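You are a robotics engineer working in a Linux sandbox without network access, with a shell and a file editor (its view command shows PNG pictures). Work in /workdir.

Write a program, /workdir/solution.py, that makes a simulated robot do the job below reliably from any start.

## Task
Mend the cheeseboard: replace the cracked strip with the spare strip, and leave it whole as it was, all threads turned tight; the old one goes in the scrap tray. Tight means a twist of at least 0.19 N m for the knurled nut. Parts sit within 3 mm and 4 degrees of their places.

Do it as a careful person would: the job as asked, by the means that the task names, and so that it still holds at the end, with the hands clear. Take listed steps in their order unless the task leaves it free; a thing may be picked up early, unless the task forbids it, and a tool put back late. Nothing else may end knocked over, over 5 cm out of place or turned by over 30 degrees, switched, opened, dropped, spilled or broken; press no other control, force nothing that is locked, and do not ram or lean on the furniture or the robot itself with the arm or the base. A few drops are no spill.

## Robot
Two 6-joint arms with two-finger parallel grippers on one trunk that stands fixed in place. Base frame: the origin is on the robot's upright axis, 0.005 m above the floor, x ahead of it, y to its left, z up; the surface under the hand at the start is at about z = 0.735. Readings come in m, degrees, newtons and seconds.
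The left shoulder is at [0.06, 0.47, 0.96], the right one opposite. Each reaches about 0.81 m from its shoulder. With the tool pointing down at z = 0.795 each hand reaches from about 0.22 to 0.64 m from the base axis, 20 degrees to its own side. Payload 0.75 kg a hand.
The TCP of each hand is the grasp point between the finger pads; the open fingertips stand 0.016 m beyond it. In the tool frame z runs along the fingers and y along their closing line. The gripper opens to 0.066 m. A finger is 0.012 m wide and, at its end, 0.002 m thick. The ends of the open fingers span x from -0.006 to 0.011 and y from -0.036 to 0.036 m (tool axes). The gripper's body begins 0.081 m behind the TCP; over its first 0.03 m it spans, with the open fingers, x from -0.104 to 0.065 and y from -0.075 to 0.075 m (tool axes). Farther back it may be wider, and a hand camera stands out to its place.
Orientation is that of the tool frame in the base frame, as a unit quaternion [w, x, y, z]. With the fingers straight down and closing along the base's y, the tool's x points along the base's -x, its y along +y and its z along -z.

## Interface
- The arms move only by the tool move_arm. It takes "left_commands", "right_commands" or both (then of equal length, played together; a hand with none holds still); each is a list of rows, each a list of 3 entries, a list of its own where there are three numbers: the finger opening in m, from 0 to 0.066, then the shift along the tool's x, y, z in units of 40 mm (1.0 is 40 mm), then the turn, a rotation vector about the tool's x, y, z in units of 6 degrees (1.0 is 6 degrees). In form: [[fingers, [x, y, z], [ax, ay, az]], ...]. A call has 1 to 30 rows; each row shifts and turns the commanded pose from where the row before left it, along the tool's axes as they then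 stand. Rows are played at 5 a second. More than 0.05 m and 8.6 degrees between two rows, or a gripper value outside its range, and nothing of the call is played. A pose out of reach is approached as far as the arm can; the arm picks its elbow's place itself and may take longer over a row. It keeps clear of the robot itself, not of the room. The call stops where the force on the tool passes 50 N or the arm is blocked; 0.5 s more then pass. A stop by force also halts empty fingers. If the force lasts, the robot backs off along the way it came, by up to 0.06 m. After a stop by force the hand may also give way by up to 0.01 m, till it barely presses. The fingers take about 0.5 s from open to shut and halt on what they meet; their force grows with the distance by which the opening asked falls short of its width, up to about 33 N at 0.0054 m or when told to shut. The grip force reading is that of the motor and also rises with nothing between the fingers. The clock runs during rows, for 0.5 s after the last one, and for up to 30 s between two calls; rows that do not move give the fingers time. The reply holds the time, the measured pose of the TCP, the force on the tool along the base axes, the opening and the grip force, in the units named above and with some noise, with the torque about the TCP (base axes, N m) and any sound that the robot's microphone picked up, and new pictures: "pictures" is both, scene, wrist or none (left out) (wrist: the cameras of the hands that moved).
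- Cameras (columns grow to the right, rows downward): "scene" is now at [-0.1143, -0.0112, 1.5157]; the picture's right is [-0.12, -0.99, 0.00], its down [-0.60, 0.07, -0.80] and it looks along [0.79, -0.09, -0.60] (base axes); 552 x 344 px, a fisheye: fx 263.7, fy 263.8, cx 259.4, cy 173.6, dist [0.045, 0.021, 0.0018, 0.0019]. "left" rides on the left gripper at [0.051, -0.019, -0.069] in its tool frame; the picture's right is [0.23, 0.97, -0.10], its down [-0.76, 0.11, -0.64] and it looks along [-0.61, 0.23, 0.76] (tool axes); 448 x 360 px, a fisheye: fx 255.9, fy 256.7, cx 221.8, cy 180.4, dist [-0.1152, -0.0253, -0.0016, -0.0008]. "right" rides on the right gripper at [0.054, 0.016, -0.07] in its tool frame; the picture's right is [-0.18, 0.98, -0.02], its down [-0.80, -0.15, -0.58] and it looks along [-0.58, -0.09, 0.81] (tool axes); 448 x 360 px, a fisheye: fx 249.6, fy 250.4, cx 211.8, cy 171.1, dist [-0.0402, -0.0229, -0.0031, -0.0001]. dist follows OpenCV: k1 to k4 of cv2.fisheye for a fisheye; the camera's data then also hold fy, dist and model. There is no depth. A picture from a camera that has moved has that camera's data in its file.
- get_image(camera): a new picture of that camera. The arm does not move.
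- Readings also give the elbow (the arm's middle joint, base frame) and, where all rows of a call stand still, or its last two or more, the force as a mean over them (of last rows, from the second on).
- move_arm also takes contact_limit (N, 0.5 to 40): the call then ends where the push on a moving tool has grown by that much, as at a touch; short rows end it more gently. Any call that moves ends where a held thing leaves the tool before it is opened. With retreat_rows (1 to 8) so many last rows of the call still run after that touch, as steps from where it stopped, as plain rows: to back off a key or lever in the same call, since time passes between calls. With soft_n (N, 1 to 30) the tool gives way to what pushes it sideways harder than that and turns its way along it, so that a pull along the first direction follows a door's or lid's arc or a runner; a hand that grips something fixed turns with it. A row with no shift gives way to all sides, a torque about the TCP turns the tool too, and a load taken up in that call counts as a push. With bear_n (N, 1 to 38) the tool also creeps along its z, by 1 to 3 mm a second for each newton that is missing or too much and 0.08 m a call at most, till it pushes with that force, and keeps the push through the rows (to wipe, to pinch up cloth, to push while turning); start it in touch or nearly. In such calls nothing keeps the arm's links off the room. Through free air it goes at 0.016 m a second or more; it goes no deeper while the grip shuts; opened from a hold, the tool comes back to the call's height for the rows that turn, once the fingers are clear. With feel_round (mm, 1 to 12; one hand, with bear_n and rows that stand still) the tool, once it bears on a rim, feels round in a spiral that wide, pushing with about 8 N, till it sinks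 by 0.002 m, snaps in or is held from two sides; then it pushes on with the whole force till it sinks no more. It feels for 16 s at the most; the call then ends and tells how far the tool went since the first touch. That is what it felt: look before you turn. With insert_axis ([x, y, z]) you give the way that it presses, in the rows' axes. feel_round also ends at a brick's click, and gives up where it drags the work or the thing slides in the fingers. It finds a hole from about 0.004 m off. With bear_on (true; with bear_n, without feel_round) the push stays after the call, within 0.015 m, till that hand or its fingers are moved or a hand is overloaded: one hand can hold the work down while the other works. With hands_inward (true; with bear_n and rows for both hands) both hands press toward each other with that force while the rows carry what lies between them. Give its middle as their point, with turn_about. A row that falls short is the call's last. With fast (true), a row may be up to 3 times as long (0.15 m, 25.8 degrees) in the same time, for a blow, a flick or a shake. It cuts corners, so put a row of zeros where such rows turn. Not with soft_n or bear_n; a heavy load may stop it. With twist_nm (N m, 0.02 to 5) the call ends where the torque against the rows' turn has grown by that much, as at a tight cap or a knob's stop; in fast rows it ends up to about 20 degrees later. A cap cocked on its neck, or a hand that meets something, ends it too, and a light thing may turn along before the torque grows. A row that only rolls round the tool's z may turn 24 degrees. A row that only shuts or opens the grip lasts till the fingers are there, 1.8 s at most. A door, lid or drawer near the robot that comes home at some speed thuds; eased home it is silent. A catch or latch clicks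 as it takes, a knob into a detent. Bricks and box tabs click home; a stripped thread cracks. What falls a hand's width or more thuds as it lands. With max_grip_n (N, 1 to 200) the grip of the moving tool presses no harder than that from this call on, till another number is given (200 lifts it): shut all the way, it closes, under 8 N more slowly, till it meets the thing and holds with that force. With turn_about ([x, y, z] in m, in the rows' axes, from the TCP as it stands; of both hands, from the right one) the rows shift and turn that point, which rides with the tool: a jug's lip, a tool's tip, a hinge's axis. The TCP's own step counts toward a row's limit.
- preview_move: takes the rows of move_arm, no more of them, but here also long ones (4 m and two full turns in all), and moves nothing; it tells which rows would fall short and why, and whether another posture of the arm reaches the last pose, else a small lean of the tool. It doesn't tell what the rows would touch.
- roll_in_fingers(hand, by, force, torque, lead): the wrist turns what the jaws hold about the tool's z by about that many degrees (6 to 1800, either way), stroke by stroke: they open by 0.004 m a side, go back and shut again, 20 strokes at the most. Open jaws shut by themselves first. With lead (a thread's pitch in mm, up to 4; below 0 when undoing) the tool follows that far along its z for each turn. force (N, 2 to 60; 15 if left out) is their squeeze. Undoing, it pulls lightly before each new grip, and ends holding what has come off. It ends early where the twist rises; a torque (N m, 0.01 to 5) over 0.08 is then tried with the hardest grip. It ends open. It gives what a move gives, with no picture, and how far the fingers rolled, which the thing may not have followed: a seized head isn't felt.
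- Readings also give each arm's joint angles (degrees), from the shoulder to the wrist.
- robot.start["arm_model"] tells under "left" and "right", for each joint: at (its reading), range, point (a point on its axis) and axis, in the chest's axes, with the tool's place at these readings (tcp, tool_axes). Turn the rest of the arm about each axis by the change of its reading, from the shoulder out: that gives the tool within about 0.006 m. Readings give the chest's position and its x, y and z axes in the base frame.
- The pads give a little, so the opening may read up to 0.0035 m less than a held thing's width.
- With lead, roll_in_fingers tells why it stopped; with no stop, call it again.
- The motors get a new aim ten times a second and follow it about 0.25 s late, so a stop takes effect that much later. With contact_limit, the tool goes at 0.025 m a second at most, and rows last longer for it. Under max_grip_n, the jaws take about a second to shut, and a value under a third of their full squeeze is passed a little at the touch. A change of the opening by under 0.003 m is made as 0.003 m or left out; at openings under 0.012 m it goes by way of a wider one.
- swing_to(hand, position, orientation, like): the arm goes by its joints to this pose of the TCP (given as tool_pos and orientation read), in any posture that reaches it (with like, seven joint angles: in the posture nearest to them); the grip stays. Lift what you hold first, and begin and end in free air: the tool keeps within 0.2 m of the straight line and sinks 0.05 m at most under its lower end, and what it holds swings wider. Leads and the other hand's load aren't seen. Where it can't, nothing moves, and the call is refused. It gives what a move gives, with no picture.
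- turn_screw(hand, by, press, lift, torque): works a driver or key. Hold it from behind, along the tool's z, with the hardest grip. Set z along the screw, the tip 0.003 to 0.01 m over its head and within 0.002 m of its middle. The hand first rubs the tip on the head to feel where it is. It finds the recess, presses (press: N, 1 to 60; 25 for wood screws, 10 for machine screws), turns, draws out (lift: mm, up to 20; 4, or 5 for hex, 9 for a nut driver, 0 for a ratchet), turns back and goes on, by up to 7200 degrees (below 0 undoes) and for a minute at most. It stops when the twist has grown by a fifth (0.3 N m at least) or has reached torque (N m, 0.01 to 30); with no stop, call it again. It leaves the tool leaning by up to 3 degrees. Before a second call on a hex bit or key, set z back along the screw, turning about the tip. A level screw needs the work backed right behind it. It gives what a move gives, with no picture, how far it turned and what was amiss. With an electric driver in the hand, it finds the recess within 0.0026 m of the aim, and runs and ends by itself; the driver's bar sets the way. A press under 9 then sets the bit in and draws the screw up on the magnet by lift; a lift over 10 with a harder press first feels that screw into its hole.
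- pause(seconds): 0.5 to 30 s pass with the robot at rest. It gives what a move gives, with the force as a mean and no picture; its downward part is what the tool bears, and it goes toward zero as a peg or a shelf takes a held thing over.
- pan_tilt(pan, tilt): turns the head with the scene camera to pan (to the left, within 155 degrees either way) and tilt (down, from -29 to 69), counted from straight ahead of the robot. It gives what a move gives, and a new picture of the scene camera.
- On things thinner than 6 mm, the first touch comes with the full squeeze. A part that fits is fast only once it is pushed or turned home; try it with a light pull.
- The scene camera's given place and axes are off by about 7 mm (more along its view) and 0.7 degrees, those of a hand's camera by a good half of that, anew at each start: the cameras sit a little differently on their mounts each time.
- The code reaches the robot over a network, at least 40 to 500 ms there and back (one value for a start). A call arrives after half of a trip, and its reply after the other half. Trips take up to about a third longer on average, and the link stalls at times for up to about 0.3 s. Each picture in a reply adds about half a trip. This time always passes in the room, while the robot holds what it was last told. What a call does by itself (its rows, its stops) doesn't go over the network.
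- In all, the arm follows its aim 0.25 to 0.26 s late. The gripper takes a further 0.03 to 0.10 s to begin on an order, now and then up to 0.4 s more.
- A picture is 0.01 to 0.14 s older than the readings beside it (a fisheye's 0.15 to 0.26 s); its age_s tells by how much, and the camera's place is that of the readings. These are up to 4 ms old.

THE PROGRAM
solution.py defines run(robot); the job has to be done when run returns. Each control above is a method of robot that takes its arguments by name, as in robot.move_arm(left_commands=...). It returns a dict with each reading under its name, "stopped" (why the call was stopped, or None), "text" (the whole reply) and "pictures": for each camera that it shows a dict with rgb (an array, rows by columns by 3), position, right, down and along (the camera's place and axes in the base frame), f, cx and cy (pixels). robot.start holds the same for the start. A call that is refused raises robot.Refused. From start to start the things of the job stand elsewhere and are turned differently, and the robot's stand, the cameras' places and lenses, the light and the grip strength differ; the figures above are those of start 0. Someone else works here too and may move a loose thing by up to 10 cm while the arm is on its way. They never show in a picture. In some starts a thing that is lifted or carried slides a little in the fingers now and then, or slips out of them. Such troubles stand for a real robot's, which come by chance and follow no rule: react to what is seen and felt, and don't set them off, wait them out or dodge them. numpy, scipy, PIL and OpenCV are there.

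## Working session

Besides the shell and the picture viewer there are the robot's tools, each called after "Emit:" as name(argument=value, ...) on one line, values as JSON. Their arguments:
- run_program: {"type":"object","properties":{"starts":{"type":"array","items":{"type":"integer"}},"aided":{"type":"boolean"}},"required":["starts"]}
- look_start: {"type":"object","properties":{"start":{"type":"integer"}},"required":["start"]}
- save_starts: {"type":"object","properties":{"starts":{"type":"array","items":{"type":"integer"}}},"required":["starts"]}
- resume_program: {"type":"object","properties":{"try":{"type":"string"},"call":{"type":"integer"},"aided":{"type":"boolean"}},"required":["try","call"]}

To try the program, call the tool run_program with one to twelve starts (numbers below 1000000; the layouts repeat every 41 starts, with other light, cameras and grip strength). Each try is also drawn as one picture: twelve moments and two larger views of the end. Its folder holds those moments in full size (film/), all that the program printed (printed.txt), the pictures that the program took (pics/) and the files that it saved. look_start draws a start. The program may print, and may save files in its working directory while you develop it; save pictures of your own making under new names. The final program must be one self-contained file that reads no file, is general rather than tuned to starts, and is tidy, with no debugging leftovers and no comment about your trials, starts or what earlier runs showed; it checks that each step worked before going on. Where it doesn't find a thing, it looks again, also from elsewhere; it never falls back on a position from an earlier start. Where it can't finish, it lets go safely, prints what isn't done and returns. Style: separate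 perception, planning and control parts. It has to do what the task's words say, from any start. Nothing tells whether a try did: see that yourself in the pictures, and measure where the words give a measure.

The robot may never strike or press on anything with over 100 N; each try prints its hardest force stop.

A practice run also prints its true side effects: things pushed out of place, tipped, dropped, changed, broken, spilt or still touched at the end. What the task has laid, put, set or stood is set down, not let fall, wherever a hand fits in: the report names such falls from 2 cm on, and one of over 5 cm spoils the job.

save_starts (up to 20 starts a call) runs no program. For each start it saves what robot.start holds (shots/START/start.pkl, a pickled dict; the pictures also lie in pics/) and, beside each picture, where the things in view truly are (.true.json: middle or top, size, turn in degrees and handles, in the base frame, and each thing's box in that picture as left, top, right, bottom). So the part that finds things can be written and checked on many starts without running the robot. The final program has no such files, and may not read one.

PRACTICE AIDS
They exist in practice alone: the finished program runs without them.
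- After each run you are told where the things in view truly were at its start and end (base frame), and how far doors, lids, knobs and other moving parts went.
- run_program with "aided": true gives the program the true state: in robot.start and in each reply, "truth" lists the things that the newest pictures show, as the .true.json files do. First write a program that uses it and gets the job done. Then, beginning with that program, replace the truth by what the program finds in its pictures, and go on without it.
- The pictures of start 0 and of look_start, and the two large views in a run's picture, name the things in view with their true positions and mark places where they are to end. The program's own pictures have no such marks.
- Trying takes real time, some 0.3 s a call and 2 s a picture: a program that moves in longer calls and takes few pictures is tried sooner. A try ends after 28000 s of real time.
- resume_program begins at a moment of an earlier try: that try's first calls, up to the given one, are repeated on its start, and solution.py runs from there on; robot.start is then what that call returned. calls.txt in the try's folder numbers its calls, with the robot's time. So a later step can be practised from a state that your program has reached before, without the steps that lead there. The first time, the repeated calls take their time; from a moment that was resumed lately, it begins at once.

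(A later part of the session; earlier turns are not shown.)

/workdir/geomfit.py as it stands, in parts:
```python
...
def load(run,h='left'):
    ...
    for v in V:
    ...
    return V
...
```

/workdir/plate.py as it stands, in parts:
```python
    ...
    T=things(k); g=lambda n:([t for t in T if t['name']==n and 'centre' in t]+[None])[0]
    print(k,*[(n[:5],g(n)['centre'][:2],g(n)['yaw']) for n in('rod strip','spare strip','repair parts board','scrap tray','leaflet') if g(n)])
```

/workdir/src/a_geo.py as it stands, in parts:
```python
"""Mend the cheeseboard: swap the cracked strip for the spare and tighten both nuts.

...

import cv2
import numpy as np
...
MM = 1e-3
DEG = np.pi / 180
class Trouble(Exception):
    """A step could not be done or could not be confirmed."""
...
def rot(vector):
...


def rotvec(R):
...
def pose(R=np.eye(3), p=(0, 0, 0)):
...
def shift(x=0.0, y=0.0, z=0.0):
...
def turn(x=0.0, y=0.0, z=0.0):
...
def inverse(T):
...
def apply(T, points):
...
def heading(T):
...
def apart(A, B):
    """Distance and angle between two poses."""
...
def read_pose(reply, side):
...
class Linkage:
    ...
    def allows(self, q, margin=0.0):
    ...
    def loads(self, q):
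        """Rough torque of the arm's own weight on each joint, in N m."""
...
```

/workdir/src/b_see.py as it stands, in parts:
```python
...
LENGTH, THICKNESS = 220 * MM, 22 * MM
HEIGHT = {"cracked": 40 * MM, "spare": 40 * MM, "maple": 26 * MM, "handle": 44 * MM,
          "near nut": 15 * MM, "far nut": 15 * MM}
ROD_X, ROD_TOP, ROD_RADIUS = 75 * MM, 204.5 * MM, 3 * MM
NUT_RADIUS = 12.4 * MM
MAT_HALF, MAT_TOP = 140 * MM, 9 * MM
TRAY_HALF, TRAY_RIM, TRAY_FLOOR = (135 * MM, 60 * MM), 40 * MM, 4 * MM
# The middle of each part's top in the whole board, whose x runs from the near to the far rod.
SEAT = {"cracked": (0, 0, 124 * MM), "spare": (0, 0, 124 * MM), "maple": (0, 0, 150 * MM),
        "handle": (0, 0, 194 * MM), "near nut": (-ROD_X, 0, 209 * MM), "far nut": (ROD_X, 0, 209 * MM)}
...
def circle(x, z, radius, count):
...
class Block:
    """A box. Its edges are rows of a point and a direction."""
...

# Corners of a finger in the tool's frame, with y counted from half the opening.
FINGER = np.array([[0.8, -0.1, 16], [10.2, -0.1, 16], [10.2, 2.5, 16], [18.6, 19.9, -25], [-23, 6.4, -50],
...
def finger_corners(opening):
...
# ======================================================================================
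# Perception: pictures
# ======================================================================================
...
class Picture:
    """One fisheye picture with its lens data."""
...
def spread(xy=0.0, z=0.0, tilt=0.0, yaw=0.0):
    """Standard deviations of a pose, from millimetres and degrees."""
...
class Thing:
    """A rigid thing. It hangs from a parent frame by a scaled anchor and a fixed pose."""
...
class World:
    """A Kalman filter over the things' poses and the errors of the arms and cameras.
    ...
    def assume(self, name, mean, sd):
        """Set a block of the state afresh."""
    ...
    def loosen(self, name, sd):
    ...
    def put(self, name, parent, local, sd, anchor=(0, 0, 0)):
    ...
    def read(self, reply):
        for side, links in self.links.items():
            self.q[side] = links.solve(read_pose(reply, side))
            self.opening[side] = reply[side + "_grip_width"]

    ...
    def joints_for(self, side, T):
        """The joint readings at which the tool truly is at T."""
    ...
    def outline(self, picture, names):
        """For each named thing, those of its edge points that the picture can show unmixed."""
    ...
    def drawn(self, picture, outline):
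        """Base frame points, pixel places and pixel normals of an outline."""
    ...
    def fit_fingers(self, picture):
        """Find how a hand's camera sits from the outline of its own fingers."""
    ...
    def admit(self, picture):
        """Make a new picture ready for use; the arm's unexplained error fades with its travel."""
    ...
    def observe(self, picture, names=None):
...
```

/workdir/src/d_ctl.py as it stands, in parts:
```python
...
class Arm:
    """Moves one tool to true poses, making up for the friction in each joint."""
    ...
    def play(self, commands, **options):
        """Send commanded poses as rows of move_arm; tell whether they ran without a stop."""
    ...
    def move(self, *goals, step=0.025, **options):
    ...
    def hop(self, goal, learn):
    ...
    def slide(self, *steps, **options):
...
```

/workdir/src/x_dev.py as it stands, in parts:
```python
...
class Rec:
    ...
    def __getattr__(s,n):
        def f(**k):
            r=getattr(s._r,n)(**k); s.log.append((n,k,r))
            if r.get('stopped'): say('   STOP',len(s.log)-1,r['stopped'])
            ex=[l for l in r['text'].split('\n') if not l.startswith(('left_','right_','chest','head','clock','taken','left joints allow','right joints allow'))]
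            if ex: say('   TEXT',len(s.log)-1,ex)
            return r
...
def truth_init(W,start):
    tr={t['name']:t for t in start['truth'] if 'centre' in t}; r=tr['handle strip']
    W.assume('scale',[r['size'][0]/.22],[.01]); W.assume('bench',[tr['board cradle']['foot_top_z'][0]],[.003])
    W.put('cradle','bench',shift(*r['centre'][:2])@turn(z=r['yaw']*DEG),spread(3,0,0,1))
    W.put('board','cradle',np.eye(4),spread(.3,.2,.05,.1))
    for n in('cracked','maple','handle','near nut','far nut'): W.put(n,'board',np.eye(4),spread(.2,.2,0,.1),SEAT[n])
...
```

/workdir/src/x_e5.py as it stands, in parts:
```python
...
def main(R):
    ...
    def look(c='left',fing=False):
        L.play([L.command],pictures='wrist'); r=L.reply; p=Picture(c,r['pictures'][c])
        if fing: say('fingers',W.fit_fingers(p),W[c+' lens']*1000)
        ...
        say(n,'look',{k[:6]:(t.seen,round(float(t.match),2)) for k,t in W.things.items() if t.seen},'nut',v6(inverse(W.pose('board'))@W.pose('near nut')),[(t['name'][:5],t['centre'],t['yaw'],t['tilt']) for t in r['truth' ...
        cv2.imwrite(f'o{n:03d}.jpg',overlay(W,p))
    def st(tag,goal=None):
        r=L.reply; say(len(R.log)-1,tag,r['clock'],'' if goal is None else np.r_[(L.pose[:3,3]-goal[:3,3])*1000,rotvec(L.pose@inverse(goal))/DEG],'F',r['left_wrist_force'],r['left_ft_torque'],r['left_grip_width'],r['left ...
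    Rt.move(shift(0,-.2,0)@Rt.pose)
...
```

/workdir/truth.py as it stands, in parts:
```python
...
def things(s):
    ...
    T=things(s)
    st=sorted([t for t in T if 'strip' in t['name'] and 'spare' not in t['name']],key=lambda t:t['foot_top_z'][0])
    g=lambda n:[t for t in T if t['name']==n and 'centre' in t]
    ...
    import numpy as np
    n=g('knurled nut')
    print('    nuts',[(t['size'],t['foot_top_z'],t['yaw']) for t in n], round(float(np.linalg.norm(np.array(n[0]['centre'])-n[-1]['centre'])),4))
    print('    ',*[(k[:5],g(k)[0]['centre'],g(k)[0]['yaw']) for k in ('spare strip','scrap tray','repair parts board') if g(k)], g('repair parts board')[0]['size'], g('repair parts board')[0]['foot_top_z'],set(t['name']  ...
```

View /workdir/v/hand.png

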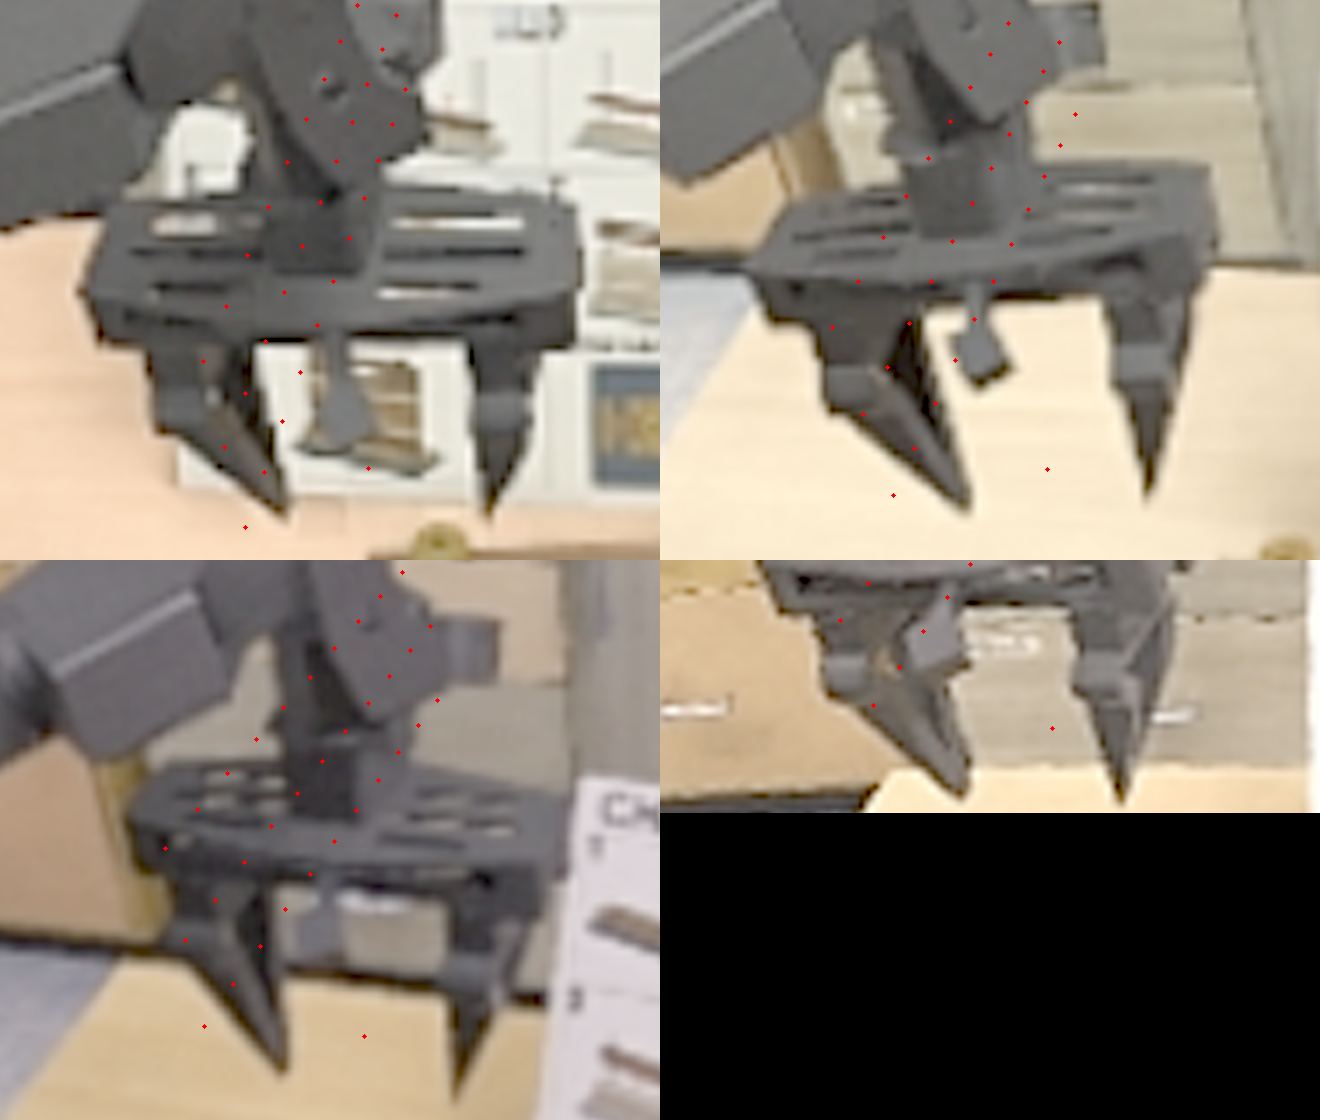

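```bash
cd /workdir && cat > src/c_plan.py <<'E'
from b_see import *


# ======================================================================================
# Planning
# ======================================================================================

PINCH = np.array([5.5, 0, 15]) * MM
DEPTH = {"cracked": 15 * MM, "spare": 15 * MM, "maple": 13 * MM, "handle": 10 * MM,
         "near nut": 7 * MM, "far nut": 7 * MM}
STRIP_TILT = 20 * DEG
OPEN = 40 * MM
PITCH, THREAD = 1.25 * MM, 8.75 * MM
OWN_BASE = (-0.3, -0.7, 0.0), (0.19, 0.7, 0.835)


def grip_pose(azimuth, tilt, depth):
    """The tool's pose in the frame of a part. A positive tilt has the camera on top."""
    return shift(z=-depth) @ turn(z=azimuth) @ turn(y=-tilt) @ turn(x=np.pi) @ shift(*-PINCH)


def seat_of(world, name):
    return world.pose("board") @ shift(*np.array(SEAT[name]) * world.scale)


def reaches(world, side, tool, rise):
    """Whether the arm has this pose, and the one above it, well within its range."""
    return all(world.links[side].allows(world.joints_for(side, shift(z=z) @ tool), 3 * DEG) for z in (0, rise))


def plan_strokes(world, side, name):
    """The tilt at which to turn a nut, and the azimuths that the hand can sweep."""
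    plans, seat = [], seat_of(world, name)
    for tilt in np.arange(0, -41, -8) * DEG:
        run, last = [], None
        for azimuth in np.arange(-360, 361, 6) * DEG:
            tool = seat @ grip_pose(azimuth, tilt, DEPTH[name])
            q, fine = world.joints_for(side, tool), reaches(world, side, tool, 25 * MM)
            if not fine or (run and np.abs(q - last).max() > 30 * DEG):
                run = []
            if fine:
                run = run + [azimuth]
                plans.append((min(azimuth - run[0], 240 * DEG) * (1 + 0.6 * tilt), azimuth - run[0], tilt, run))
            last = q
    if not plans:
        raise Trouble(f"the {name} is out of reach")
    return max(plans)[2:]


def hand_points():
    """Points on the open fingers, the camera and the gripper's body."""
    share = np.linspace(0, 1, 5)[:, None, None]
    fingers = [(c[:3].mean(0) * share + c * (1 - share)).reshape(-1, 3) for c in finger_corners(OPEN)]
    boxes = (((-45, -75, -111), (65, 75, -81)), ((35, -32, -81), (67, 32, -55)))
    return np.vstack(fingers + [Block(np.array(a) * MM, np.array(b) * MM, 15 * MM).lines[:, :3] for a, b in boxes])


def part_points(world, name):
    return Block(*bounds_of(name), 10 * MM).lines[:, :3] * world.scale


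def obstacles(world, but):
    """Boxes round the things and the robot's base, as the way into a frame and two corners."""
    boxes = [(name, bounds_of(name)) for name in world.things if name not in but] + [("mat", RAILS)]
    return ([(inverse(world.pose(name)), *np.array(box) * world.scale) for name, box in boxes]
            + [(np.eye(4), *np.array(OWN_BASE))])


def clearance(points, boxes):
    gaps = []
    for back, low, high in boxes:
        local = apply(back, points)
        gaps.append(np.linalg.norm(local - np.clip(local, low, high), axis=1).min())
    return min(gaps)


def roomiest(world, name, options, ground, enough):
    """Of some resting poses, each with a grip for each arm, the first that has the most room."""
    boxes, hand, part = obstacles(world, (name, ground)), hand_points(), part_points(world, name)

    def room(option):
        rest, grips = option
        points = np.vstack([part] + [apply(grip, hand) for grip in grips.values()])
        return min(clearance(apply(rest, points), boxes), enough)

    for rest, grips in sorted(options, key=room, reverse=True):
        if room((rest, grips)) < 4 * MM:
            break
        if all(reaches(world, side, rest @ grip, 60 * MM) for side, grip in grips.items()):
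            return rest, grips
    raise Trouble(f"there is no room for the {name}")


def plan_parking(world, name, grip):
    """Where on the mat a held part can wait."""
    mat, scale = world.pose("mat"), world.scale
    if name.endswith("nut"):
        places = [(x, y, yaw) for x in (-115, 115, -80, 80) for y in range(30, -116, -15) for yaw in range(0, 360, 30)]
    else:
        places = [(x, y, 0) for y in range(50, -121, -5) for x in (0, 25, -25, 45, -45)]
    rests = [mat @ shift(*np.array([x * MM, y * MM, MAT_TOP + HEIGHT[name]]) * scale) @ turn(z=yaw * DEG)
             for x, y, yaw in places]
    return roomiest(world, name, [(rest, {"left": grip}) for rest in rests], "mat", 16 * MM)[0]


def plan_relay(world, name, grip):
    """Where on the bench the left hand can leave a strip for the right hand."""
    z = world["bench"][0] + HEIGHT[name] * world.scale
    grips = {"left": grip, "right": grip_pose(np.pi, STRIP_TILT, DEPTH[name])}
    rests = [shift(x, y, z) @ turn(z=heading(world.pose("board")) + yaw * DEG)
             for yaw in (0, -12, 12, -24, 24) for y in (0, -0.03, 0.03, -0.06, 0.06, -0.09, 0.09, 0.12)
             for x in np.arange(world.pose("board")[0, 3], 0.2, -0.005)]
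    return roomiest(world, name, [(rest, grips) for rest in rests], None, 35 * MM)[0]


def plan_scrap(world, name, grip):
    """How a held strip goes into the tray."""
    middle = world.pose("tray") @ shift(z=(TRAY_FLOOR + HEIGHT[name]) * world.scale)
    rests = [middle @ shift(y=y * MM) @ turn(z=yaw) for y in (0, 10, -10) for yaw in (0, np.pi)]
    rests.sort(key=lambda rest: apart(rest, world.pose(name))[1].round(2))
    return roomiest(world, name, [(rest, {"right": grip}) for rest in rests], "tray", 10 * MM)[0]


def plan_grip(world, side, name, tilt):
    """The grip by which to take a part that stands free."""
    rest, tool = world.pose(name), world.pose(side)
    if name.endswith("nut"):
        grips = [grip_pose(azimuth * DEG, tilt, DEPTH[name]) for azimuth in range(0, 360, 15)]
        grips.sort(key=lambda grip: np.abs(world.joints_for(side, rest @ grip)[[3, 5]]).sum())
    else:
        grips = [grip_pose(0 if side == "left" else np.pi, tilt, DEPTH[name])]
    return roomiest(world, name, [(rest, {side: grip}) for grip in grips], "mat", 16 * MM)[1][side]
E
python3 - <<'E'
import re
p='/workdir/src/b_see.py'; s=open(p).read()
s=s.replace('''# Corners of a finger in''','''def bounds_of(name):
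    """Two corners of a box round a thing."""
    x, y, z = {"board": (LENGTH / 2, THICKNESS / 2, ROD_TOP), "cradle": (131 * MM, 59 * MM, 33 * MM),
               "mat": (MAT_HALF, MAT_HALF, MAT_TOP), "tray": (*TRAY_HALF, TRAY_RIM)
               }.get(name, (NUT_RADIUS, NUT_RADIUS, 0) if name.endswith("nut") else (LENGTH / 2, THICKNESS / 2, 0))
    return (-x, -y, -HEIGHT.get(name, 0)), (x, y, z)


# Corners of a finger in''')
s=s.replace('''TRAY_HALF, TRAY_RIM''','''RAILS = (-110 * MM, 70 * MM, 0), (110 * MM, 110 * MM, 15 * MM)
TRAY_HALF, TRAY_RIM''',1)
open(p,'w').write(s)
E
cat > src/e_job.py <<'E'
from d_ctl import *


class Hand(Arm):
    """What an arm can do with the board's parts."""

    held = None

    def picture(self):
        self.play([self.command], pictures="wrist")
        return Picture(self.side, self.reply["pictures"][self.side])

    def look(self):
        """Bring the estimate up to date with a picture from this hand."""
        picture = self.picture()
        self.check_grip()
        if self.held:
            self.world.loosen(self.held, np.array([1 * MM, 0.05 * MM, 1 * MM, 0.3 * DEG, 1 * DEG, 0.2 * DEG]))
        self.world.admit(picture)
        self.world.observe(picture)
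        return picture

    def check_grip(self):
        if self.held and self.opening < 14 * MM:
            name, self.held = self.held, None
            raise Trouble(f"the {name} slipped out")

    @property
    def hold(self):
        """The tool's pose in the frame of the held part."""
        return inverse(self.world.pose(self.held)) @ self.pose

    def travel(self, goal):
        """Go to a pose by a way that passes over the board."""
        world, here = self.world, self.pose
        hang = 20 * MM
        if self.held:
            hang = max(hang, here[2, 3] - apply(world.pose(self.held), part_points(world, self.held))[:, 2].min())
        level = max(world.pose("board")[2, 3] + ROD_TOP * world.scale + 15 * MM + hang, goal[2, 3])
        ways = [shift(z=level - T[2, 3]) @ T for T in (here, goal) if T[2, 3] < level - 3 * MM]
        if apart(here, goal)[1] < 10 * DEG and np.linalg.norm((goal - here)[:2, 3]) < 30 * MM:
            ways = []
        self.expect(self.move(*ways, goal), "travel")

    def expect(self, fine, what):
        self.check_grip()
        if not fine:
            raise Trouble(f"the {self.side} hand was stopped in its {what}")

    def settle(self, goal, within, hops=4):
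        """Come down onto a pose, again and again until the hand is true enough sideways."""
        for k in range(hops):
            miss = inverse(pose(p=goal[:3, 3])) @ self.pose @ inverse(goal) @ pose(p=goal[:3, 3])
            if np.linalg.norm(miss[:2, 3]) < within and abs(miss[2, 3]) < 1.5 * MM:
                return
            self.hop(goal, 0.7)

    def jostled(self):
        self.world.loosen("cradle", spread(0.3, 0, 0, 0.1))
        self.world.loosen("board", np.array([0.5 * MM, 0.5 * MM, 0, 0.1 * DEG, 0, 0.25 * DEG]))

    def shut_on(self, name):
        self.grip(0.0)
        width = (2 * NUT_RADIUS if name.endswith("nut") else THICKNESS) * self.world.scale
        if not width - 4.5 * MM < self.opening < width + 2 * MM:
            self.grip(OPEN)
            raise Trouble(f"the fingers did not shut on the {name}")

    def take_over(self, name):
        """Note that a part now rides between the fingers."""
        world = self.world
        local = inverse(self.pose) @ world.pose(name)
        local[1, 3] = 0
        if not name.endswith("nut"):
            local = local @ turn(z=-np.arctan(local[1, 0] / local[1, 1]))
        world.put(name, self.side, local, spread(0.3, 0.3, 0.7, 0.5))
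        self.held = name

    def lift(self, height):
        self.expect(self.move(shift(z=height) @ self.pose, step=0.008, learn=0), "lift")

    def pick_up(self, name, tilt=STRIP_TILT):
        """Take a part that stands free."""
        world = self.world
        grip = plan_grip(world, self.side, name, tilt)
        self.fingers = OPEN
        for height in (90 * MM, 35 * MM):
            self.travel(shift(z=height) @ world.pose(name) @ grip)
            self.locate(name)
        goal = world.pose(name) @ grip
        self.expect(self.move(shift(z=25 * MM) @ goal, goal, step=0.008), "way down")
        self.settle(goal, 1.5 * MM)
        self.look()
        self.shut_on(name)
        self.take_over(name)
        self.lift(15 * MM)
        self.look()

    def locate(self, name):
        self.world.loosen(name, spread(2, 0, 0, 1))
        self.look()

    def pull_off(self, name):
        """Take the top strip and draw it off the rods."""
        world, grip = self.world, shift(x=4 * MM) @ grip_pose(0, STRIP_TILT, DEPTH[name])
        free = (ROD_TOP - SEAT[name][2] + HEIGHT[name]) * world.scale + 12 * MM
        self.fingers = OPEN
        self.travel(shift(z=free) @ world.pose(name) @ grip)
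        self.jostled()
        self.look()
        self.expect(self.move(world.pose(name) @ grip, step=0.01), "way down")
        self.look()
        goal = world.pose(name) @ grip
        self.settle(goal, 1 * MM)
        self.shut_on(name)
        self.take_over(name)
        self.expect(self.move(shift(z=free) @ goal, step=0.005, learn=0), "lift")
        self.jostled()
        self.look()

    def lower(self, gap):
        """Let the held part down until it bears on something about that far below."""
        start = self.pose[2, 3]
        goal = shift(z=-gap) @ self.pose
        self.move(goal, step=0.004, learn=0)
        for extra in np.arange(1, 6) * 2.5 * MM:
            before = self.pose[2, 3]
            self.slide((0, 0, -2.5 * MM))
            if before - self.pose[2, 3] < 1 * MM and self.pose[2, 3] - (start - gap - extra) > 2.5 * MM:
                break
        self.slide((0, 0, 2.5 * MM))

    def let_go(self, parent):
        name, self.held = self.held, None
        self.grip(OPEN)
        T = inverse(self.world.pose(parent)) @ self.world.pose(name)
        level = {"bench": 0, "mat": MAT_TOP, "tray": TRAY_FLOOR}[parent] + HEIGHT[name]
        self.world.put(name, parent, shift(*T[:2, 3]) @ turn(z=heading(T)), spread(1, 0.5, 0.2, 0.7), (0, 0, level))

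    def set_down(self, rest, parent):
        name = self.held
        self.travel(shift(z=50 * MM) @ rest @ self.hold)
        self.look()
        self.expect(self.move(shift(z=10 * MM) @ rest @ self.hold, step=0.008), "way down")
        self.lower(self.world.pose(name)[2, 3] - rest[2, 3])
        self.let_go(parent)
        self.lift(50 * MM)
        self.look()

    def aim(self, goal_of, within):
        """Bring the held part over a pose, looking at both before each correction."""
        ends = np.array([(x, 0, -HEIGHT[self.held]) for x in ((0,) if self.held.endswith("nut") else (-ROD_X, ROD_X))])
        for k in range(6):
            self.hop(goal_of() @ self.hold, 0.7 if k < 2 else 0.4)
            self.look()
            miss = apply(self.world.pose(self.held), ends) - apply(goal_of(), ends)
            self.note("aim", miss.ravel() / MM)
            if np.linalg.norm(miss[:, :2], axis=1).max() < within * (1 + 0.15 * k):
                return

    def thread_on(self):
        """Slide the held strip down the rods to its seat."""
        world, name = self.world, self.held
        free = (ROD_TOP - SEAT[name][2] + HEIGHT[name]) * world.scale
        self.travel(seat_of(world, name) @ shift(y=-20 * MM, z=free + 18 * MM) @ self.hold)
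        self.jostled()
        self.look()
        for attempt in range(6):
            self.expect(self.move(seat_of(world, name) @ shift(z=free + 15 * MM) @ self.hold), "approach")
            self.aim(lambda: seat_of(world, name) @ shift(z=free + 3 * MM), 0.6 * MM)
            gap = (inverse(seat_of(world, name)) @ world.pose(name))[2, 3] - free
            self.slide(*[(0, 0, -z) for z in np.linspace(0, gap + 6 * MM, 6)[1:]])
            self.jostled()
            self.look()
            T = inverse(seat_of(world, name)) @ world.pose(name)
            depths = free - apply(T, [(-ROD_X, 0, 0), (ROD_X, 0, 0)])[:, 2]
            self.note("depths", depths / MM)
            if depths.min() > 3 * MM:
                break
        else:
            raise Trouble(f"the {name} does not go onto the rods")
        self.expect(self.move(seat_of(world, name) @ shift(z=6 * MM) @ self.hold, step=0.004, learn=0), "way down")
        self.jostled()
        self.look()
        self.lower(world.pose(name)[2, 3] - seat_of(world, name)[2, 3])
        self.held = None
        self.grip(OPEN)
        world.put(name, "board", np.eye(4), spread(0.6, 0.3, 0.05, 0.4), SEAT[name])
        self.lift(free)
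        self.jostled()
        self.look()

    def rise_of(self, name):
        """How far a nut stands above its seat."""
        return (inverse(seat_of(self.world, name)) @ self.world.pose(name))[2, 3]

    def nut_grip(self, name, azimuth, tilt, rise):
        return seat_of(self.world, name) @ shift(z=rise) @ grip_pose(azimuth, tilt, DEPTH[name])

    def put_on_rod(self, name, rise, sd):
        self.held = None
        self.world.put(name, "board", shift(z=rise), spread(0.1, sd), SEAT[name])

    def is_threaded(self, name):
        """Pull lightly on a gripped nut, and see whether the board comes along."""
        start, rise = self.pose, self.rise_of(name)
        for pull in (8 * MM, 13 * MM):
            self.move(shift(z=pull) @ start, step=0.003, learn=0)
            picture, trial = self.picture(), copy.deepcopy(self.world)
            trial.loosen("board", spread(0.7, 3, 1, 0.3))
            trial.admit(picture)
            trial.observe(picture)
            gain = (inverse(seat_of(trial, name)) @ trial.pose(name))[2, 3] - rise
            self.note("pull", pull / MM, "rise", rise / MM, "gain", gain / MM, "hand", (self.pose[2, 3] - start[2, 3]) / MM)
            if gain > 3 * MM:
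                return False
            if self.pose[2, 3] - start[2, 3] < pull - 2.5 * MM:
                break
        self.move(start, step=0.003, learn=0)
        return True

    def unscrew(self, name, tilt, azimuths):
        """Turn a nut off its rod, and end holding it."""
        world, lead = self.world, PITCH * self.world.scale / (2 * np.pi)
        self.fingers = OPEN
        self.travel(self.nut_grip(name, azimuths[0], tilt, 25 * MM))
        self.jostled()
        self.look()
        for stroke in range(int(10 * 2 * np.pi / (azimuths[-1] - azimuths[0])) + 1):
            rise = self.rise_of(name)
            path = [self.nut_grip(name, a, tilt, rise + lead * (a - azimuths[0])) for a in azimuths]
            self.expect(self.move(path[0], step=0.008), "approach")
            self.settle(path[0], 1.5 * MM)
            self.shut_on(name)
            self.expect(self.move(*path[4:-1:4], path[-1], learn=0), "turn")
            rise += lead * (azimuths[-1] - azimuths[0])
            self.put_on_rod(name, rise, 0.2)
            if rise > THREAD * world.scale - 1.2 * MM:
                self.take_over(name)
                if not self.is_threaded(name):
                    self.lift(8 * MM)
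                    return
                self.move(path[-3], learn=0)
            self.put_on_rod(name, rise, 0.3)
            self.grip(OPEN)
            self.expect(self.move(*[self.nut_grip(name, a, tilt, rise) for a in azimuths[:-3][::4][::-1]]), "turn")
            self.jostled()
            self.look()
        raise Trouble(f"the {name} does not come off")

    def start_thread(self, tilt, azimuths):
        """Set the held nut on its rod and turn it until the thread has caught."""
        world, name = self.world, self.held
        free = (ROD_TOP - SEAT[name][2] + HEIGHT[name]) * world.scale

        def over(azimuth, rise):
            return seat_of(world, name) @ shift(z=rise) @ turn(z=azimuth - heading(self.hold))

        self.travel(over(azimuths[-1], free + 15 * MM) @ self.hold)
        self.jostled()
        self.look()
        for attempt in range(4):
            self.aim(lambda: over(azimuths[-1], free + 2.5 * MM), 0.5 * MM)
            gap = self.rise_of(name) - THREAD * world.scale
            self.slide(*[(0, 0, -z) for z in np.linspace(0, gap + 2.5 * MM, 5)[1:]])
            self.look()
            self.note("set", self.rise_of(name) / MM)
            path = [over(a, THREAD * world.scale - 2.5 * MM) @ self.hold for a in azimuths[:-1][::4][::-1]]
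            self.move(*path, learn=0)
            self.look()
            self.note("turned", self.rise_of(name) / MM)
            if self.is_threaded(name):
                self.put_on_rod(name, self.rise_of(name), 1)
                return
            self.move(*[over(a, free + 12 * MM) @ self.hold for a in azimuths[::-4][::-1]])
        raise Trouble(f"the {name} does not catch the thread")

    def screw_down(self, name, tilt, azimuths):
        world, lead = self.world, PITCH * self.world.scale / (2 * np.pi)
        for stroke in range(int(10 * 2 * np.pi / (azimuths[-1] - azimuths[0])) + 1):
            rise = self.rise_of(name)
            self.grip(OPEN)
            self.expect(self.move(*[self.nut_grip(name, a, tilt, rise) for a in azimuths[::-4][::-1]]), "turn")
            self.jostled()
            self.look()
            rise = self.rise_of(name)
            self.note("rise", rise / MM)
            if rise < lead * (azimuths[-1] - azimuths[0]) + 0.4 * MM:
                return
            path = [self.nut_grip(name, a, tilt, rise + lead * (a - azimuths[-1])) for a in azimuths[::-1]]
            self.settle(path[0], 1.5 * MM)
            self.shut_on(name)
            self.expect(self.move(*path[4:-1:4], path[-1], learn=0), "turn")
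            self.put_on_rod(name, rise - lead * (azimuths[-1] - azimuths[0]), 0.3)


# ======================================================================================
# The job
# ======================================================================================

class Job:
    def __init__(self, robot):
        self.robot, self.world = robot, World(robot.start)
        self.left, self.right = (Hand(robot, self.world, side) for side in ("left", "right"))
        self.strokes = {}

    def survey(self):
        world, left, right = self.world, self.left, self.right
        self.find_things()
        right.move(pose(right.pose, (0.28, -0.33, 1.06)))
        world.fit_fingers(right.picture())
        left.move(seat_of(world, "handle") @ shift(z=80 * MM) @ grip_pose(0, 30 * DEG, 0))
        world.fit_fingers(left.picture())
        left.look()
        left.move(seat_of(world, "handle") @ shift(0, -30 * MM, 45 * MM) @ grip_pose(30 * DEG, 30 * DEG, 0))
        left.look()

    def remove_nut(self, name):
        self.strokes[name] = plan_strokes(self.world, "left", name)
        self.left.unscrew(name, *self.strokes[name])

    def park(self, name):
        self.left.set_down(plan_parking(self.world, name, self.left.hold), "mat")

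    def remove_strip(self, name):
        self.left.pull_off(name)

    def relay(self, name):
        self.left.set_down(plan_relay(self.world, name, self.left.hold), "bench")
        self.left.travel(shift(z=0.12) @ self.world.pose("spare") @ grip_pose(0, STRIP_TILT, 0))

    def scrap(self, name):
        home = self.right.pose
        self.right.pick_up(name)
        self.right.set_down(plan_scrap(self.world, name, self.right.hold), "tray")
        self.right.travel(home)

    def fetch(self, name):
        self.left.pick_up(name, self.strokes[name][0] if name in self.strokes else STRIP_TILT)

    def fit_strip(self, name):
        self.left.thread_on()

    def start_nut(self, name):
        self.left.start_thread(*self.strokes[name])

    def tighten(self, name):
        self.left.screw_down(name, *self.strokes[name])

    def steps(self):
        nuts = "near nut", "far nut"
        return ([(self.survey,)]
                + [(step, name) for name in nuts for step in (self.remove_nut, self.park)]
                + [(step, name) for name in ("handle", "maple") for step in (self.remove_strip, self.park)]
                + [(step, "cracked") for step in (self.remove_strip, self.relay, self.scrap)]
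                + [(step, name) for name in ("spare", "maple", "handle") for step in (self.fetch, self.fit_strip)]
                + [(step, name) for name in nuts for step in (self.fetch, self.start_nut, self.tighten)])
E
cat > src/x_run.py <<'E'
from e_job import *
import pickle, traceback, copy, base64, zlib, time
np.set_printoptions(precision=2,suppress=True,linewidth=220)
CHECK=None
OUT=[]
def say(*a): OUT.append(' '.join(f'{x:.2f}' if isinstance(x,float) else str(x) for x in a))
def v6(T): return np.r_[T[:3,3]*1000,rotvec(T)/DEG]
class Rec:
    def __init__(s,robot):
        s._r=robot; s.start=robot.start; s.Refused=robot.Refused; s.log=[('start',{},robot.start)]; s.base=0
    @property
    def n(s): return s.base+len(s.log)-1
    def __getattr__(s,n):
        def f(**k):
            r=getattr(s._r,n)(**k); s.log.append((n,k,r))
            if r.get('stopped'): say('   STOP',s.n,r['stopped'])
            ex=[l for l in r['text'].split('\n') if not l.startswith(('left_','right_','chest','head','clock','taken','left joints allow','right joints allow'))]
            if any(ex): say('   TEXT',s.n,ex)
            return r
        return f
def overlay(W,pic,k=2):
    im=cv2.resize(pic.rgb[...,::-1],None,fx=k,fy=k,interpolation=cv2.INTER_CUBIC)
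    o=W.outline(pic,list(W.things)) if W.things else {}
    for j,(n,rows) in enumerate(o.items()):
        if len(rows):
            for u in W.drawn(pic,{n:rows})[1]: cv2.circle(im,tuple(int(round(a*16)) for a in (u+.5)*k-.5),16,[(0,255,0),(255,255,0),(255,0,255),(0,255,255)][j%4],-1,cv2.LINE_AA,4)
    return im
TN={'cradle':'board cradle','board':'rod strip','cracked':'cracked strip','spare':'spare strip','maple':'maple board strip','handle':'handle strip','near nut':'knurled nut','far nut':'knurled nut','mat':'repair parts board','tray':'scrap tray'}
def true_of(W,r,name):
    c=[t for t in r.get('truth') or [] if t['name']==TN[name] and 'centre' in t]
    p=W.pose(name)[:3,3]
    return min(c,key=lambda t:np.linalg.norm(p-t['centre'])) if c else None
def note(self,*a):
    r=self.reply; s=self.side; say(self.robot.n,*a,'| F',r[s+'_wrist_force'],r[s+'_ft_torque'],'w',round(r[s+'_grip_width']*1000,1))
Hand.note=note
_look=Hand.look
def look(self,*a,**k):
    p=_look(self,*a,**k); W=self.world; n=self.robot.n
    say(n,'t',round(self.reply['clock']),'look',' '.join(f'{k[:6]}:{t.seen}/{t.match:.2f}' for k,t in W.things.items() if t.seen),'| hold %s'%v6(inverse(grip_pose(0,0,0))@self.hold) if self.held else '')
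    ex=[]
    for k in W.things:
        t=true_of(W,self.reply,k)
        if t and k in HEIGHT:
            d=(apply(W.pose(k),(0,0,-HEIGHT[k]*W.scale/2))-t['centre'])/MM
            if np.abs(d).max()>4 or t['tilt']>1 or k==self.held: ex.append(f"{k} d{d.round()} tilt{t['tilt']} yaw{t['yaw']}")
    if ex: say('      truth',*ex)
    cv2.imwrite(f'o{n:03d}.jpg',overlay(W,p)); return p
Hand.look=look
def state(J):
    W=J.world
    return dict(W={k:v for k,v in W.__dict__.items() if k not in('things','links')},things={k:{a:b for a,b in t.__dict__.items() if a!='solids'} for k,t in W.things.items()},
      arms=[{k:v for k,v in a.__dict__.items() if k not in('robot','world','links','reply')} for a in (J.left,J.right)],J={k:v for k,v in J.__dict__.items() if k not in('robot','world','left','right')},n=J.robot.n)
def restore(J,S):
    W=J.world; W.__dict__.update(S['W']); J.__dict__.update(S['J']); J.robot.base=S['n']
    for k,d in S['things'].items(): W.things[k]=Thing(k,d['parent'],d['anchor'],d['local']); W.things[k].__dict__.update(d)
    for a,d in zip((J.left,J.right),S['arms']): a.__dict__.update(d)
def truth_find(self):
    W=self.world; r=self.robot.pan_tilt(pan=10,tilt=50)
    tr={t['name']:t for t in self.robot.start['truth']+r['truth'] if 'centre' in t}
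    W.assume('scale',[tr['handle strip']['size'][0]/.22],[.01]); W.assume('bench',[tr['board cradle']['foot_top_z'][0]],[.003])
    for n in('cradle','mat','tray','spare'):
        t=tr[TN[n]]; W.put(n,'bench',shift(*t['centre'][:2])@turn(z=t['yaw']*DEG),spread(3,.5*(n=='spare'),.2*(n=='spare'),1),(0,0,(MAT_TOP+HEIGHT['spare'])*(n=='spare')))
    W.put('board','cradle',np.eye(4),spread(.3,.2,.05,.1))
    for n in('cracked','maple','handle','near nut','far nut'): W.put(n,'board',np.eye(4),spread(.2,.5 if 'nut' in n else .2,0,.1),SEAT[n])
if not hasattr(Job,'find_things'): Job.find_things=truth_find
def experiment(J,i): return False
def run(robot):
    R=Rec(robot); J=Job(R); first=0; checks={}
    try:
        if CHECK:
            first,S=pickle.loads(zlib.decompress(base64.b64decode(CHECK))); restore(J,S)
        for i,(f,*a) in enumerate(J.steps()):
            if i<first: continue
            checks[i]=pickle.dumps((i,state(J))); say('=== step',i,f.__name__,*a,'call',R.n,'t',R.log[-1][2].get('clock'))
            if experiment(J,i): break
            f(*a)
        print('end',R.n)
    except Exception: say(traceback.format_exc()); print('step',i,traceback.format_exc().split('\n')[-2])
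    finally:
        pickle.dump(R.log,open('log.pkl','wb')); pickle.dump(checks,open('checks.pkl','wb')); open('out.txt','w').write('\n'.join(OUT)+'\n')
E
sed -i 's/^import cv2$/import copy\n\nimport cv2/' src/a_geo.py
cat > mock.py <<'E'
"""kinematic dry run: reach and planning on all layouts"""
import sys; sys.path.insert(0,'src')
import x_run
from x_run import *
from truth import things
class Fake:
    Refused=Exception
    def __init__(s,k):
        s.start=pickle.load(open(f'shots/{k}/start.pkl','rb')); T=things(k)
        names={t['name']:t for t in T if 'centre' in t}
        if 'repair parts board' not in names:
            sp=names['spare strip']; y=sp['yaw']*DEG; sc=sp['size'][0]/.22
            T.append(dict(name='repair parts board',centre=[sp['centre'][0]+.09*sc*np.sin(y),sp['centre'][1]-.09*sc*np.cos(y),0],yaw=sp['yaw']))
        if 'board cradle' not in names:
            r=names['rod strip']; T.append(dict(name='board cradle',centre=r['centre'],yaw=r['yaw'],foot_top_z=[r['foot_top_z'][0]-.014]))
        s.start['truth']=T; s.T={a:read_pose(s.start,a) for a in('left','right')}; s.r=dict(s.start); s.r['text']=''
    def pan_tilt(s,**k): return s.r
    def move_arm(s,**k):
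        for a in s.T:
            for f,d,w in k.get(a+'_commands',[]):
                s.T[a]=s.T[a]@pose(rot(np.array(w)*6*DEG),np.array(d)*.04); s.r['clock']+=.2
                s.r[a+'_grip_width']=max(f,.0225)
            x,y,z,w=Rotation.from_matrix(s.T[a][:3,:3]).as_quat(); s.r[a+'_orientation']=[w,x,y,z]; s.r[a+'_tool_pos']=s.T[a][:3,3].copy()
        s.r['clock']+=.8
        return s.r
Arm.lead=lambda s,q,w:np.zeros(6)
Hand.picture=lambda s:None
Hand.look=lambda s,*a,**k:None
Hand.locate=lambda s,*a,**k:None
World.fit_fingers=lambda s,p:1
def thr(s,name):
    p=s.pose; s.move(shift(z=.013)@p); t=s.rise_of(name)-.013<THREAD*s.world.scale
    s.move(p if t else shift(z=.008)@p); return t
Hand.is_threaded=thr
Hand.lower=lambda s,gap:s.move(shift(z=-gap)@s.pose)
import c_plan
_r=c_plan.roomiest
def rr(world,name,options,ground,enough):
    rest,grips=_r(world,name,options,ground,enough)
    c=clearance(apply(rest,np.vstack([part_points(world,name)]+[apply(g,hand_points()) for g in grips.values()])),obstacles(world,(name,ground)))
    if len(options)>30 or c<.01: INFO.append(f'{name[:2]}({rest[0,3]:.2f},{rest[1,3]:.2f}){c*1000:.0f}')
    return rest,grips
c_plan.roomiest=rr
for k in map(int,sys.argv[1:]):
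    INFO=[]; R=Rec(Fake(k)); J=Job(R); t=time.time()
    try:
        for i,(f,*a) in enumerate(J.steps()): f(*a)
        res='ok'
    except Trouble as e: res=f'FAIL {f.__name__} {a} {e} '+' '.join(f'{x.name}:{x.lineno}' for x in traceback.extract_tb(e.__traceback__)[2:])
    print(k,res,round(R._r.r['clock']),R.n,[(round(v[0]/DEG),round((v[1][-1]-v[1][0])/DEG)) for v in J.strokes.values()],*INFO,flush=True)
E
export OMP_NUM_THREADS=1; time (python3 mock.py $(seq 0 19) > v/m1.txt 2>&1 & python3 mock.py $(seq 20 39) > v/m2.txt 2>&1; wait); cat v/m1.txt v/m2.txt
```

```text
0 FAIL scrap ['cracked'] the right arm cannot follow a path pick_up:88 travel:43 move:97 line:93 695 238 [(0, 330), (-40, 108)] ne(0.50,0.48)21 fa(0.44,0.48)29 ha(0.49,0.35)17 ma(0.41,0.35)18 cr(0.37,0.09)38
1 FAIL survey [] the left arm cannot follow a path move:97 line:93 9 3 []
2 FAIL fetch ['spare'] there is no room for the spare pick_up:85 plan_grip:132 rr:39 roomiest:91 590 177 [(0, 330), (0, 330)] ne(0.44,0.55)26 fa(0.40,0.55)16 ha(0.44,0.41)18 ma(0.36,0.41)16 cr(0.30,-0.03)25
3 FAIL scrap ['cracked'] the right arm cannot follow a path pick_up:88 travel:43 move:97 line:93 561 165 [(0, 330), (0, 336)] ne(0.42,0.55)26 fa(0.37,0.55)17 ha(0.32,0.43)16 ma(0.40,0.40)11 cr(0.28,0.12)14
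4 FAIL fetch ['spare'] there is no room for the spare pick_up:85 plan_grip:132 rr:39 roomiest:91 724 248 [(0, 330), (-40, 108)] ne(0.42,0.43)18 fa(0.37,0.43)16 ha(0.42,0.29)18 ma(0.33,0.29)20 cr(0.30,0.00)25
5 FAIL fetch ['spare'] there is no room for the spare pick_up:85 plan_grip:132 rr:39 roomiest:91 637 204 [(0, 330), (-16, 162)] ne(0.45,0.52)26 fa(0.40,0.52)17 ha(0.44,0.38)18 ma(0.36,0.38)20 cr(0.31,-0.09)31
6 FAIL fetch ['spare'] there is no room for the spare pick_up:85 plan_grip:132 rr:39 roomiest:91 604 178 [(0, 336), (0, 336)] ne(0.38,0.53)21 fa(0.34,0.53)20 ha(0.39,0.39)17 ma(0.31,0.41)16 cr(0.30,0.09)24
7 FAIL fetch ['spare'] there is no room for the spare pick_up:85 plan_grip:132 rr:39 roomiest:91 654 229 [(0, 330), (-24, 120)] ne(0.45,0.50)21 fa(0.39,0.50)31 ha(0.45,0.36)17 ma(0.36,0.36)16 cr(0.31,0.06)36
8 FAIL fetch ['spare'] there is no room for the spare pick_up:85 plan_grip:132 rr:39 roomiest:91 604 179 [(0, 336), (0, 336)] ne(0.37,0.52)20 fa(0.33,0.52)19 ha(0.37,0.38)16 ma(0.29,0.38)17 cr(0.28,-0.09)8 cr(0.28,-0.09)8
9 FAIL fetch ['spare'] there is no room for the spare pick_up:85 plan_grip:132 rr:39 roomiest:91 639 200 [(0, 330), (-8, 174)] ne(0.31,0.52)23 fa(0.27,0.51)16 ha(0.34,0.38)18 ma(0.28,0.35)6 cr(0.28,0.03)6 cr(0.28,0.03)6
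10 FAIL fetch ['spare'] there is no room for the spare pick_up:85 plan_grip:132 rr:39 roomiest:91 668 228 [(0, 330), (-24, 132)] ne(0.40,0.49)20 fa(0.35,0.49)17 ha(0.31,0.37)16 ma(0.39,0.34)12 cr(0.28,0.00)11
11 FAIL fetch ['spare'] there is no room for the spare pick_up:85 plan_grip:132 rr:39 roomiest:91 670 232 [(0, 336), (-24, 126)] ne(0.41,0.51)21 fa(0.37,0.51)16 ha(0.42,0.36)17 ma(0.34,0.36)16 cr(0.30,0.09)29
12 FAIL fetch ['spare'] there is no room for the spare pick_up:85 plan_grip:132 rr:39 roomiest:91 599 178 [(0, 330), (0, 336)] ne(0.42,0.54)24 fa(0.38,0.55)16 ha(0.41,0.41)17 ma(0.33,0.44)20 cr(0.29,0.12)23
13 FAIL fetch ['spare'] there is no room for the spare pick_up:85 plan_grip:132 rr:39 roomiest:91 714 253 [(0, 330), (-32, 102)] ne(0.41,0.49)19 fa(0.36,0.49)17 ha(0.33,0.36)16 ma(0.41,0.34)9 cr(0.32,0.00)40
14 FAIL park ['far nut'] the left arm cannot follow a path set_down:142 travel:43 move:97 line:93 464 132 [(0, 336), (0, 336)] ne(0.37,0.55)22 fa(0.32,0.55)16
15 FAIL scrap ['cracked'] the right arm cannot follow a path pick_up:88 travel:43 move:97 line:93 555 165 [(0, 330), (0, 330)] ne(0.44,0.55)27 fa(0.39,0.56)17 ha(0.35,0.41)17 ma(0.42,0.41)12 cr(0.29,0.12)21
16 FAIL park ['far nut'] the left arm cannot follow a path set_down:142 travel:43 move:97 line:93 460 132 [(0, 330), (0, 336)] ne(0.38,0.53)22 fa(0.33,0.53)16
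17 FAIL scrap ['cracked'] the right arm cannot follow a path pick_up:88 travel:43 move:97 line:93 627 210 [(0, 330), (-16, 138)] ne(0.42,0.52)20 fa(0.36,0.51)28 ha(0.42,0.38)17 ma(0.35,0.36)17 cr(0.30,0.12)34
18 FAIL scrap ['cracked'] the right arm cannot follow a path set_down:142 travel:43 move:97 line:93 618 197 [(0, 330), (-16, 162)] ne(0.47,0.52)25 fa(0.42,0.52)17 ha(0.45,0.38)17 ma(0.37,0.39)19 cr(0.30,0.12)30
19 FAIL fetch ['spare'] there is no room for the spare pick_up:85 plan_grip:132 rr:39 roomiest:91 683 238 [(0, 330), (-32, 120)] ne(0.41,0.46)28 fa(0.35,0.45)27 ha(0.39,0.32)19 ma(0.31,0.33)17 cr(0.30,-0.09)31
20 FAIL fetch ['spare'] there is no room for the spare pick_up:85 plan_grip:132 rr:39 roomiest:91 729 264 [(0, 330), (-32, 96)] ne(0.43,0.44)17 fa(0.37,0.44)30 ha(0.43,0.31)17 ma(0.35,0.28)17 cr(0.31,0.00)37
21 FAIL scrap ['cracked'] the right arm cannot follow a path pick_up:88 travel:43 move:97 line:93 574 167 [(0, 336), (0, 336)] ne(0.43,0.56)25 fa(0.38,0.56)17 ha(0.43,0.43)16 ma(0.36,0.42)18 cr(0.31,0.12)38
22 FAIL relay ['cracked'] there is no room for the cracked plan_relay:113 rr:39 roomiest:91 593 202 [(0, 330), (-8, 186)] ne(0.40,0.48)21 fa(0.34,0.49)29 ha(0.39,0.35)17 ma(0.31,0.35)17
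23 FAIL fetch ['spare'] there is no room for the spare pick_up:85 plan_grip:132 rr:39 roomiest:91 646 217 [(0, 330), (-16, 144)] ne(0.39,0.50)16 fa(0.33,0.50)28 ha(0.39,0.37)17 ma(0.32,0.34)16 cr(0.31,-0.06)35
24 FAIL fetch ['spare'] there is no room for the spare pick_up:85 plan_grip:132 rr:39 roomiest:91 734 266 [(0, 330), (-32, 96)] ne(0.43,0.47)19 fa(0.38,0.47)16 ha(0.44,0.33)18 ma(0.36,0.32)16 cr(0.32,0.00)37
25 FAIL fetch ['spare'] there is no room for the spare pick_up:85 plan_grip:132 rr:39 roomiest:91 685 227 [(0, 330), (-32, 132)] ne(0.40,0.49)17 fa(0.34,0.49)20 ha(0.41,0.36)17 ma(0.33,0.33)18 cr(0.31,0.06)36
26 FAIL fetch ['spare'] there is no room for the spare pick_up:85 plan_grip:132 rr:39 roomiest:91 725 243 [(0, 336), (-40, 114)] ne(0.45,0.45)22 fa(0.39,0.45)31 ha(0.44,0.31)17 ma(0.36,0.31)16 cr(0.31,0.03)33
27 FAIL fetch ['spare'] there is no room for the spare pick_up:85 plan_grip:132 rr:39 roomiest:91 595 177 [(0, 330), (0, 336)] ne(0.37,0.62)26 fa(0.33,0.61)19 ha(0.39,0.48)17 ma(0.31,0.47)19 cr(0.31,-0.03)35
28 FAIL survey [] the left arm cannot follow a path move:97 line:93 8 3 []
29 FAIL fetch ['spare'] there is no room for the spare pick_up:85 plan_grip:132 rr:39 roomiest:91 654 224 [(0, 330), (-24, 126)] ne(0.49,0.50)25 fa(0.42,0.51)31 ha(0.47,0.36)18 ma(0.39,0.37)16 cr(0.31,0.06)37
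30 FAIL fetch ['spare'] there is no room for the spare pick_up:85 plan_grip:132 rr:39 roomiest:91 672 225 [(0, 336), (-32, 126)] ne(0.46,0.50)26 fa(0.41,0.50)16 ha(0.45,0.35)18 ma(0.38,0.35)16 cr(0.31,-0.09)37
31 FAIL fetch ['spare'] there is no room for the spare pick_up:85 plan_grip:132 rr:39 roomiest:91 594 177 [(0, 330), (0, 336)] ne(0.40,0.58)27 fa(0.35,0.58)17 ha(0.31,0.45)16 ma(0.39,0.43)13 cr(0.29,0.00)19
32 FAIL fetch ['spare'] there is no room for the spare pick_up:85 plan_grip:132 rr:39 roomiest:91 642 219 [(0, 330), (-8, 186)] ne(0.45,0.49)24 fa(0.39,0.50)27 ha(0.43,0.36)16 ma(0.35,0.37)18 cr(0.29,0.12)22
33 FAIL relay ['cracked'] there is no room for the cracked plan_relay:113 rr:39 roomiest:91 623 209 [(0, 330), (-24, 132)] ne(0.45,0.56)27 fa(0.41,0.56)16 ha(0.38,0.41)16 ma(0.30,0.43)17
34 FAIL scrap ['cracked'] the right arm cannot follow a path set_down:142 travel:43 move:97 line:93 570 170 [(0, 330), (0, 330)] ne(0.44,0.53)26 fa(0.40,0.54)16 ha(0.43,0.39)18 ma(0.35,0.40)16 cr(0.29,0.12)15
35 FAIL park ['far nut'] the left arm cannot follow a path set_down:142 travel:43 move:97 line:93 457 132 [(0, 330), (0, 330)] ne(0.33,0.54)19 fa(0.28,0.54)17
36 FAIL fetch ['spare'] there is no room for the spare pick_up:85 plan_grip:132 rr:39 roomiest:91 704 242 [(0, 330), (-32, 114)] ne(0.51,0.50)26 fa(0.45,0.50)31 ha(0.50,0.36)17 ma(0.42,0.35)16 cr(0.35,0.09)36
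37 FAIL fetch ['spare'] there is no room for the spare pick_up:85 plan_grip:132 rr:39 roomiest:91 709 246 [(0, 336), (-32, 114)] ne(0.41,0.47)18 fa(0.35,0.48)29 ha(0.40,0.32)20 ma(0.32,0.34)19 cr(0.31,0.00)36
38 FAIL fetch ['spare'] there is no room for the spare pick_up:85 plan_grip:132 rr:39 roomiest:91 653 215 [(0, 336), (-24, 144)] ne(0.40,0.51)22 fa(0.36,0.51)16 ha(0.41,0.36)18 ma(0.33,0.36)16 cr(0.30,0.03)28
39 FAIL fetch ['spare'] there is no room for the spare pick_up:85 plan_grip:132 rr:39 roomiest:91 607 179 [(0, 336), (0, 336)] ne(0.37,0.52)21 fa(0.33,0.52)19 ha(0.37,0.38)17 ma(0.29,0.45)16 cr(0.28,-0.09)13
real	5m8.785s
user	10m1.067s
sys	0m0.328s
```

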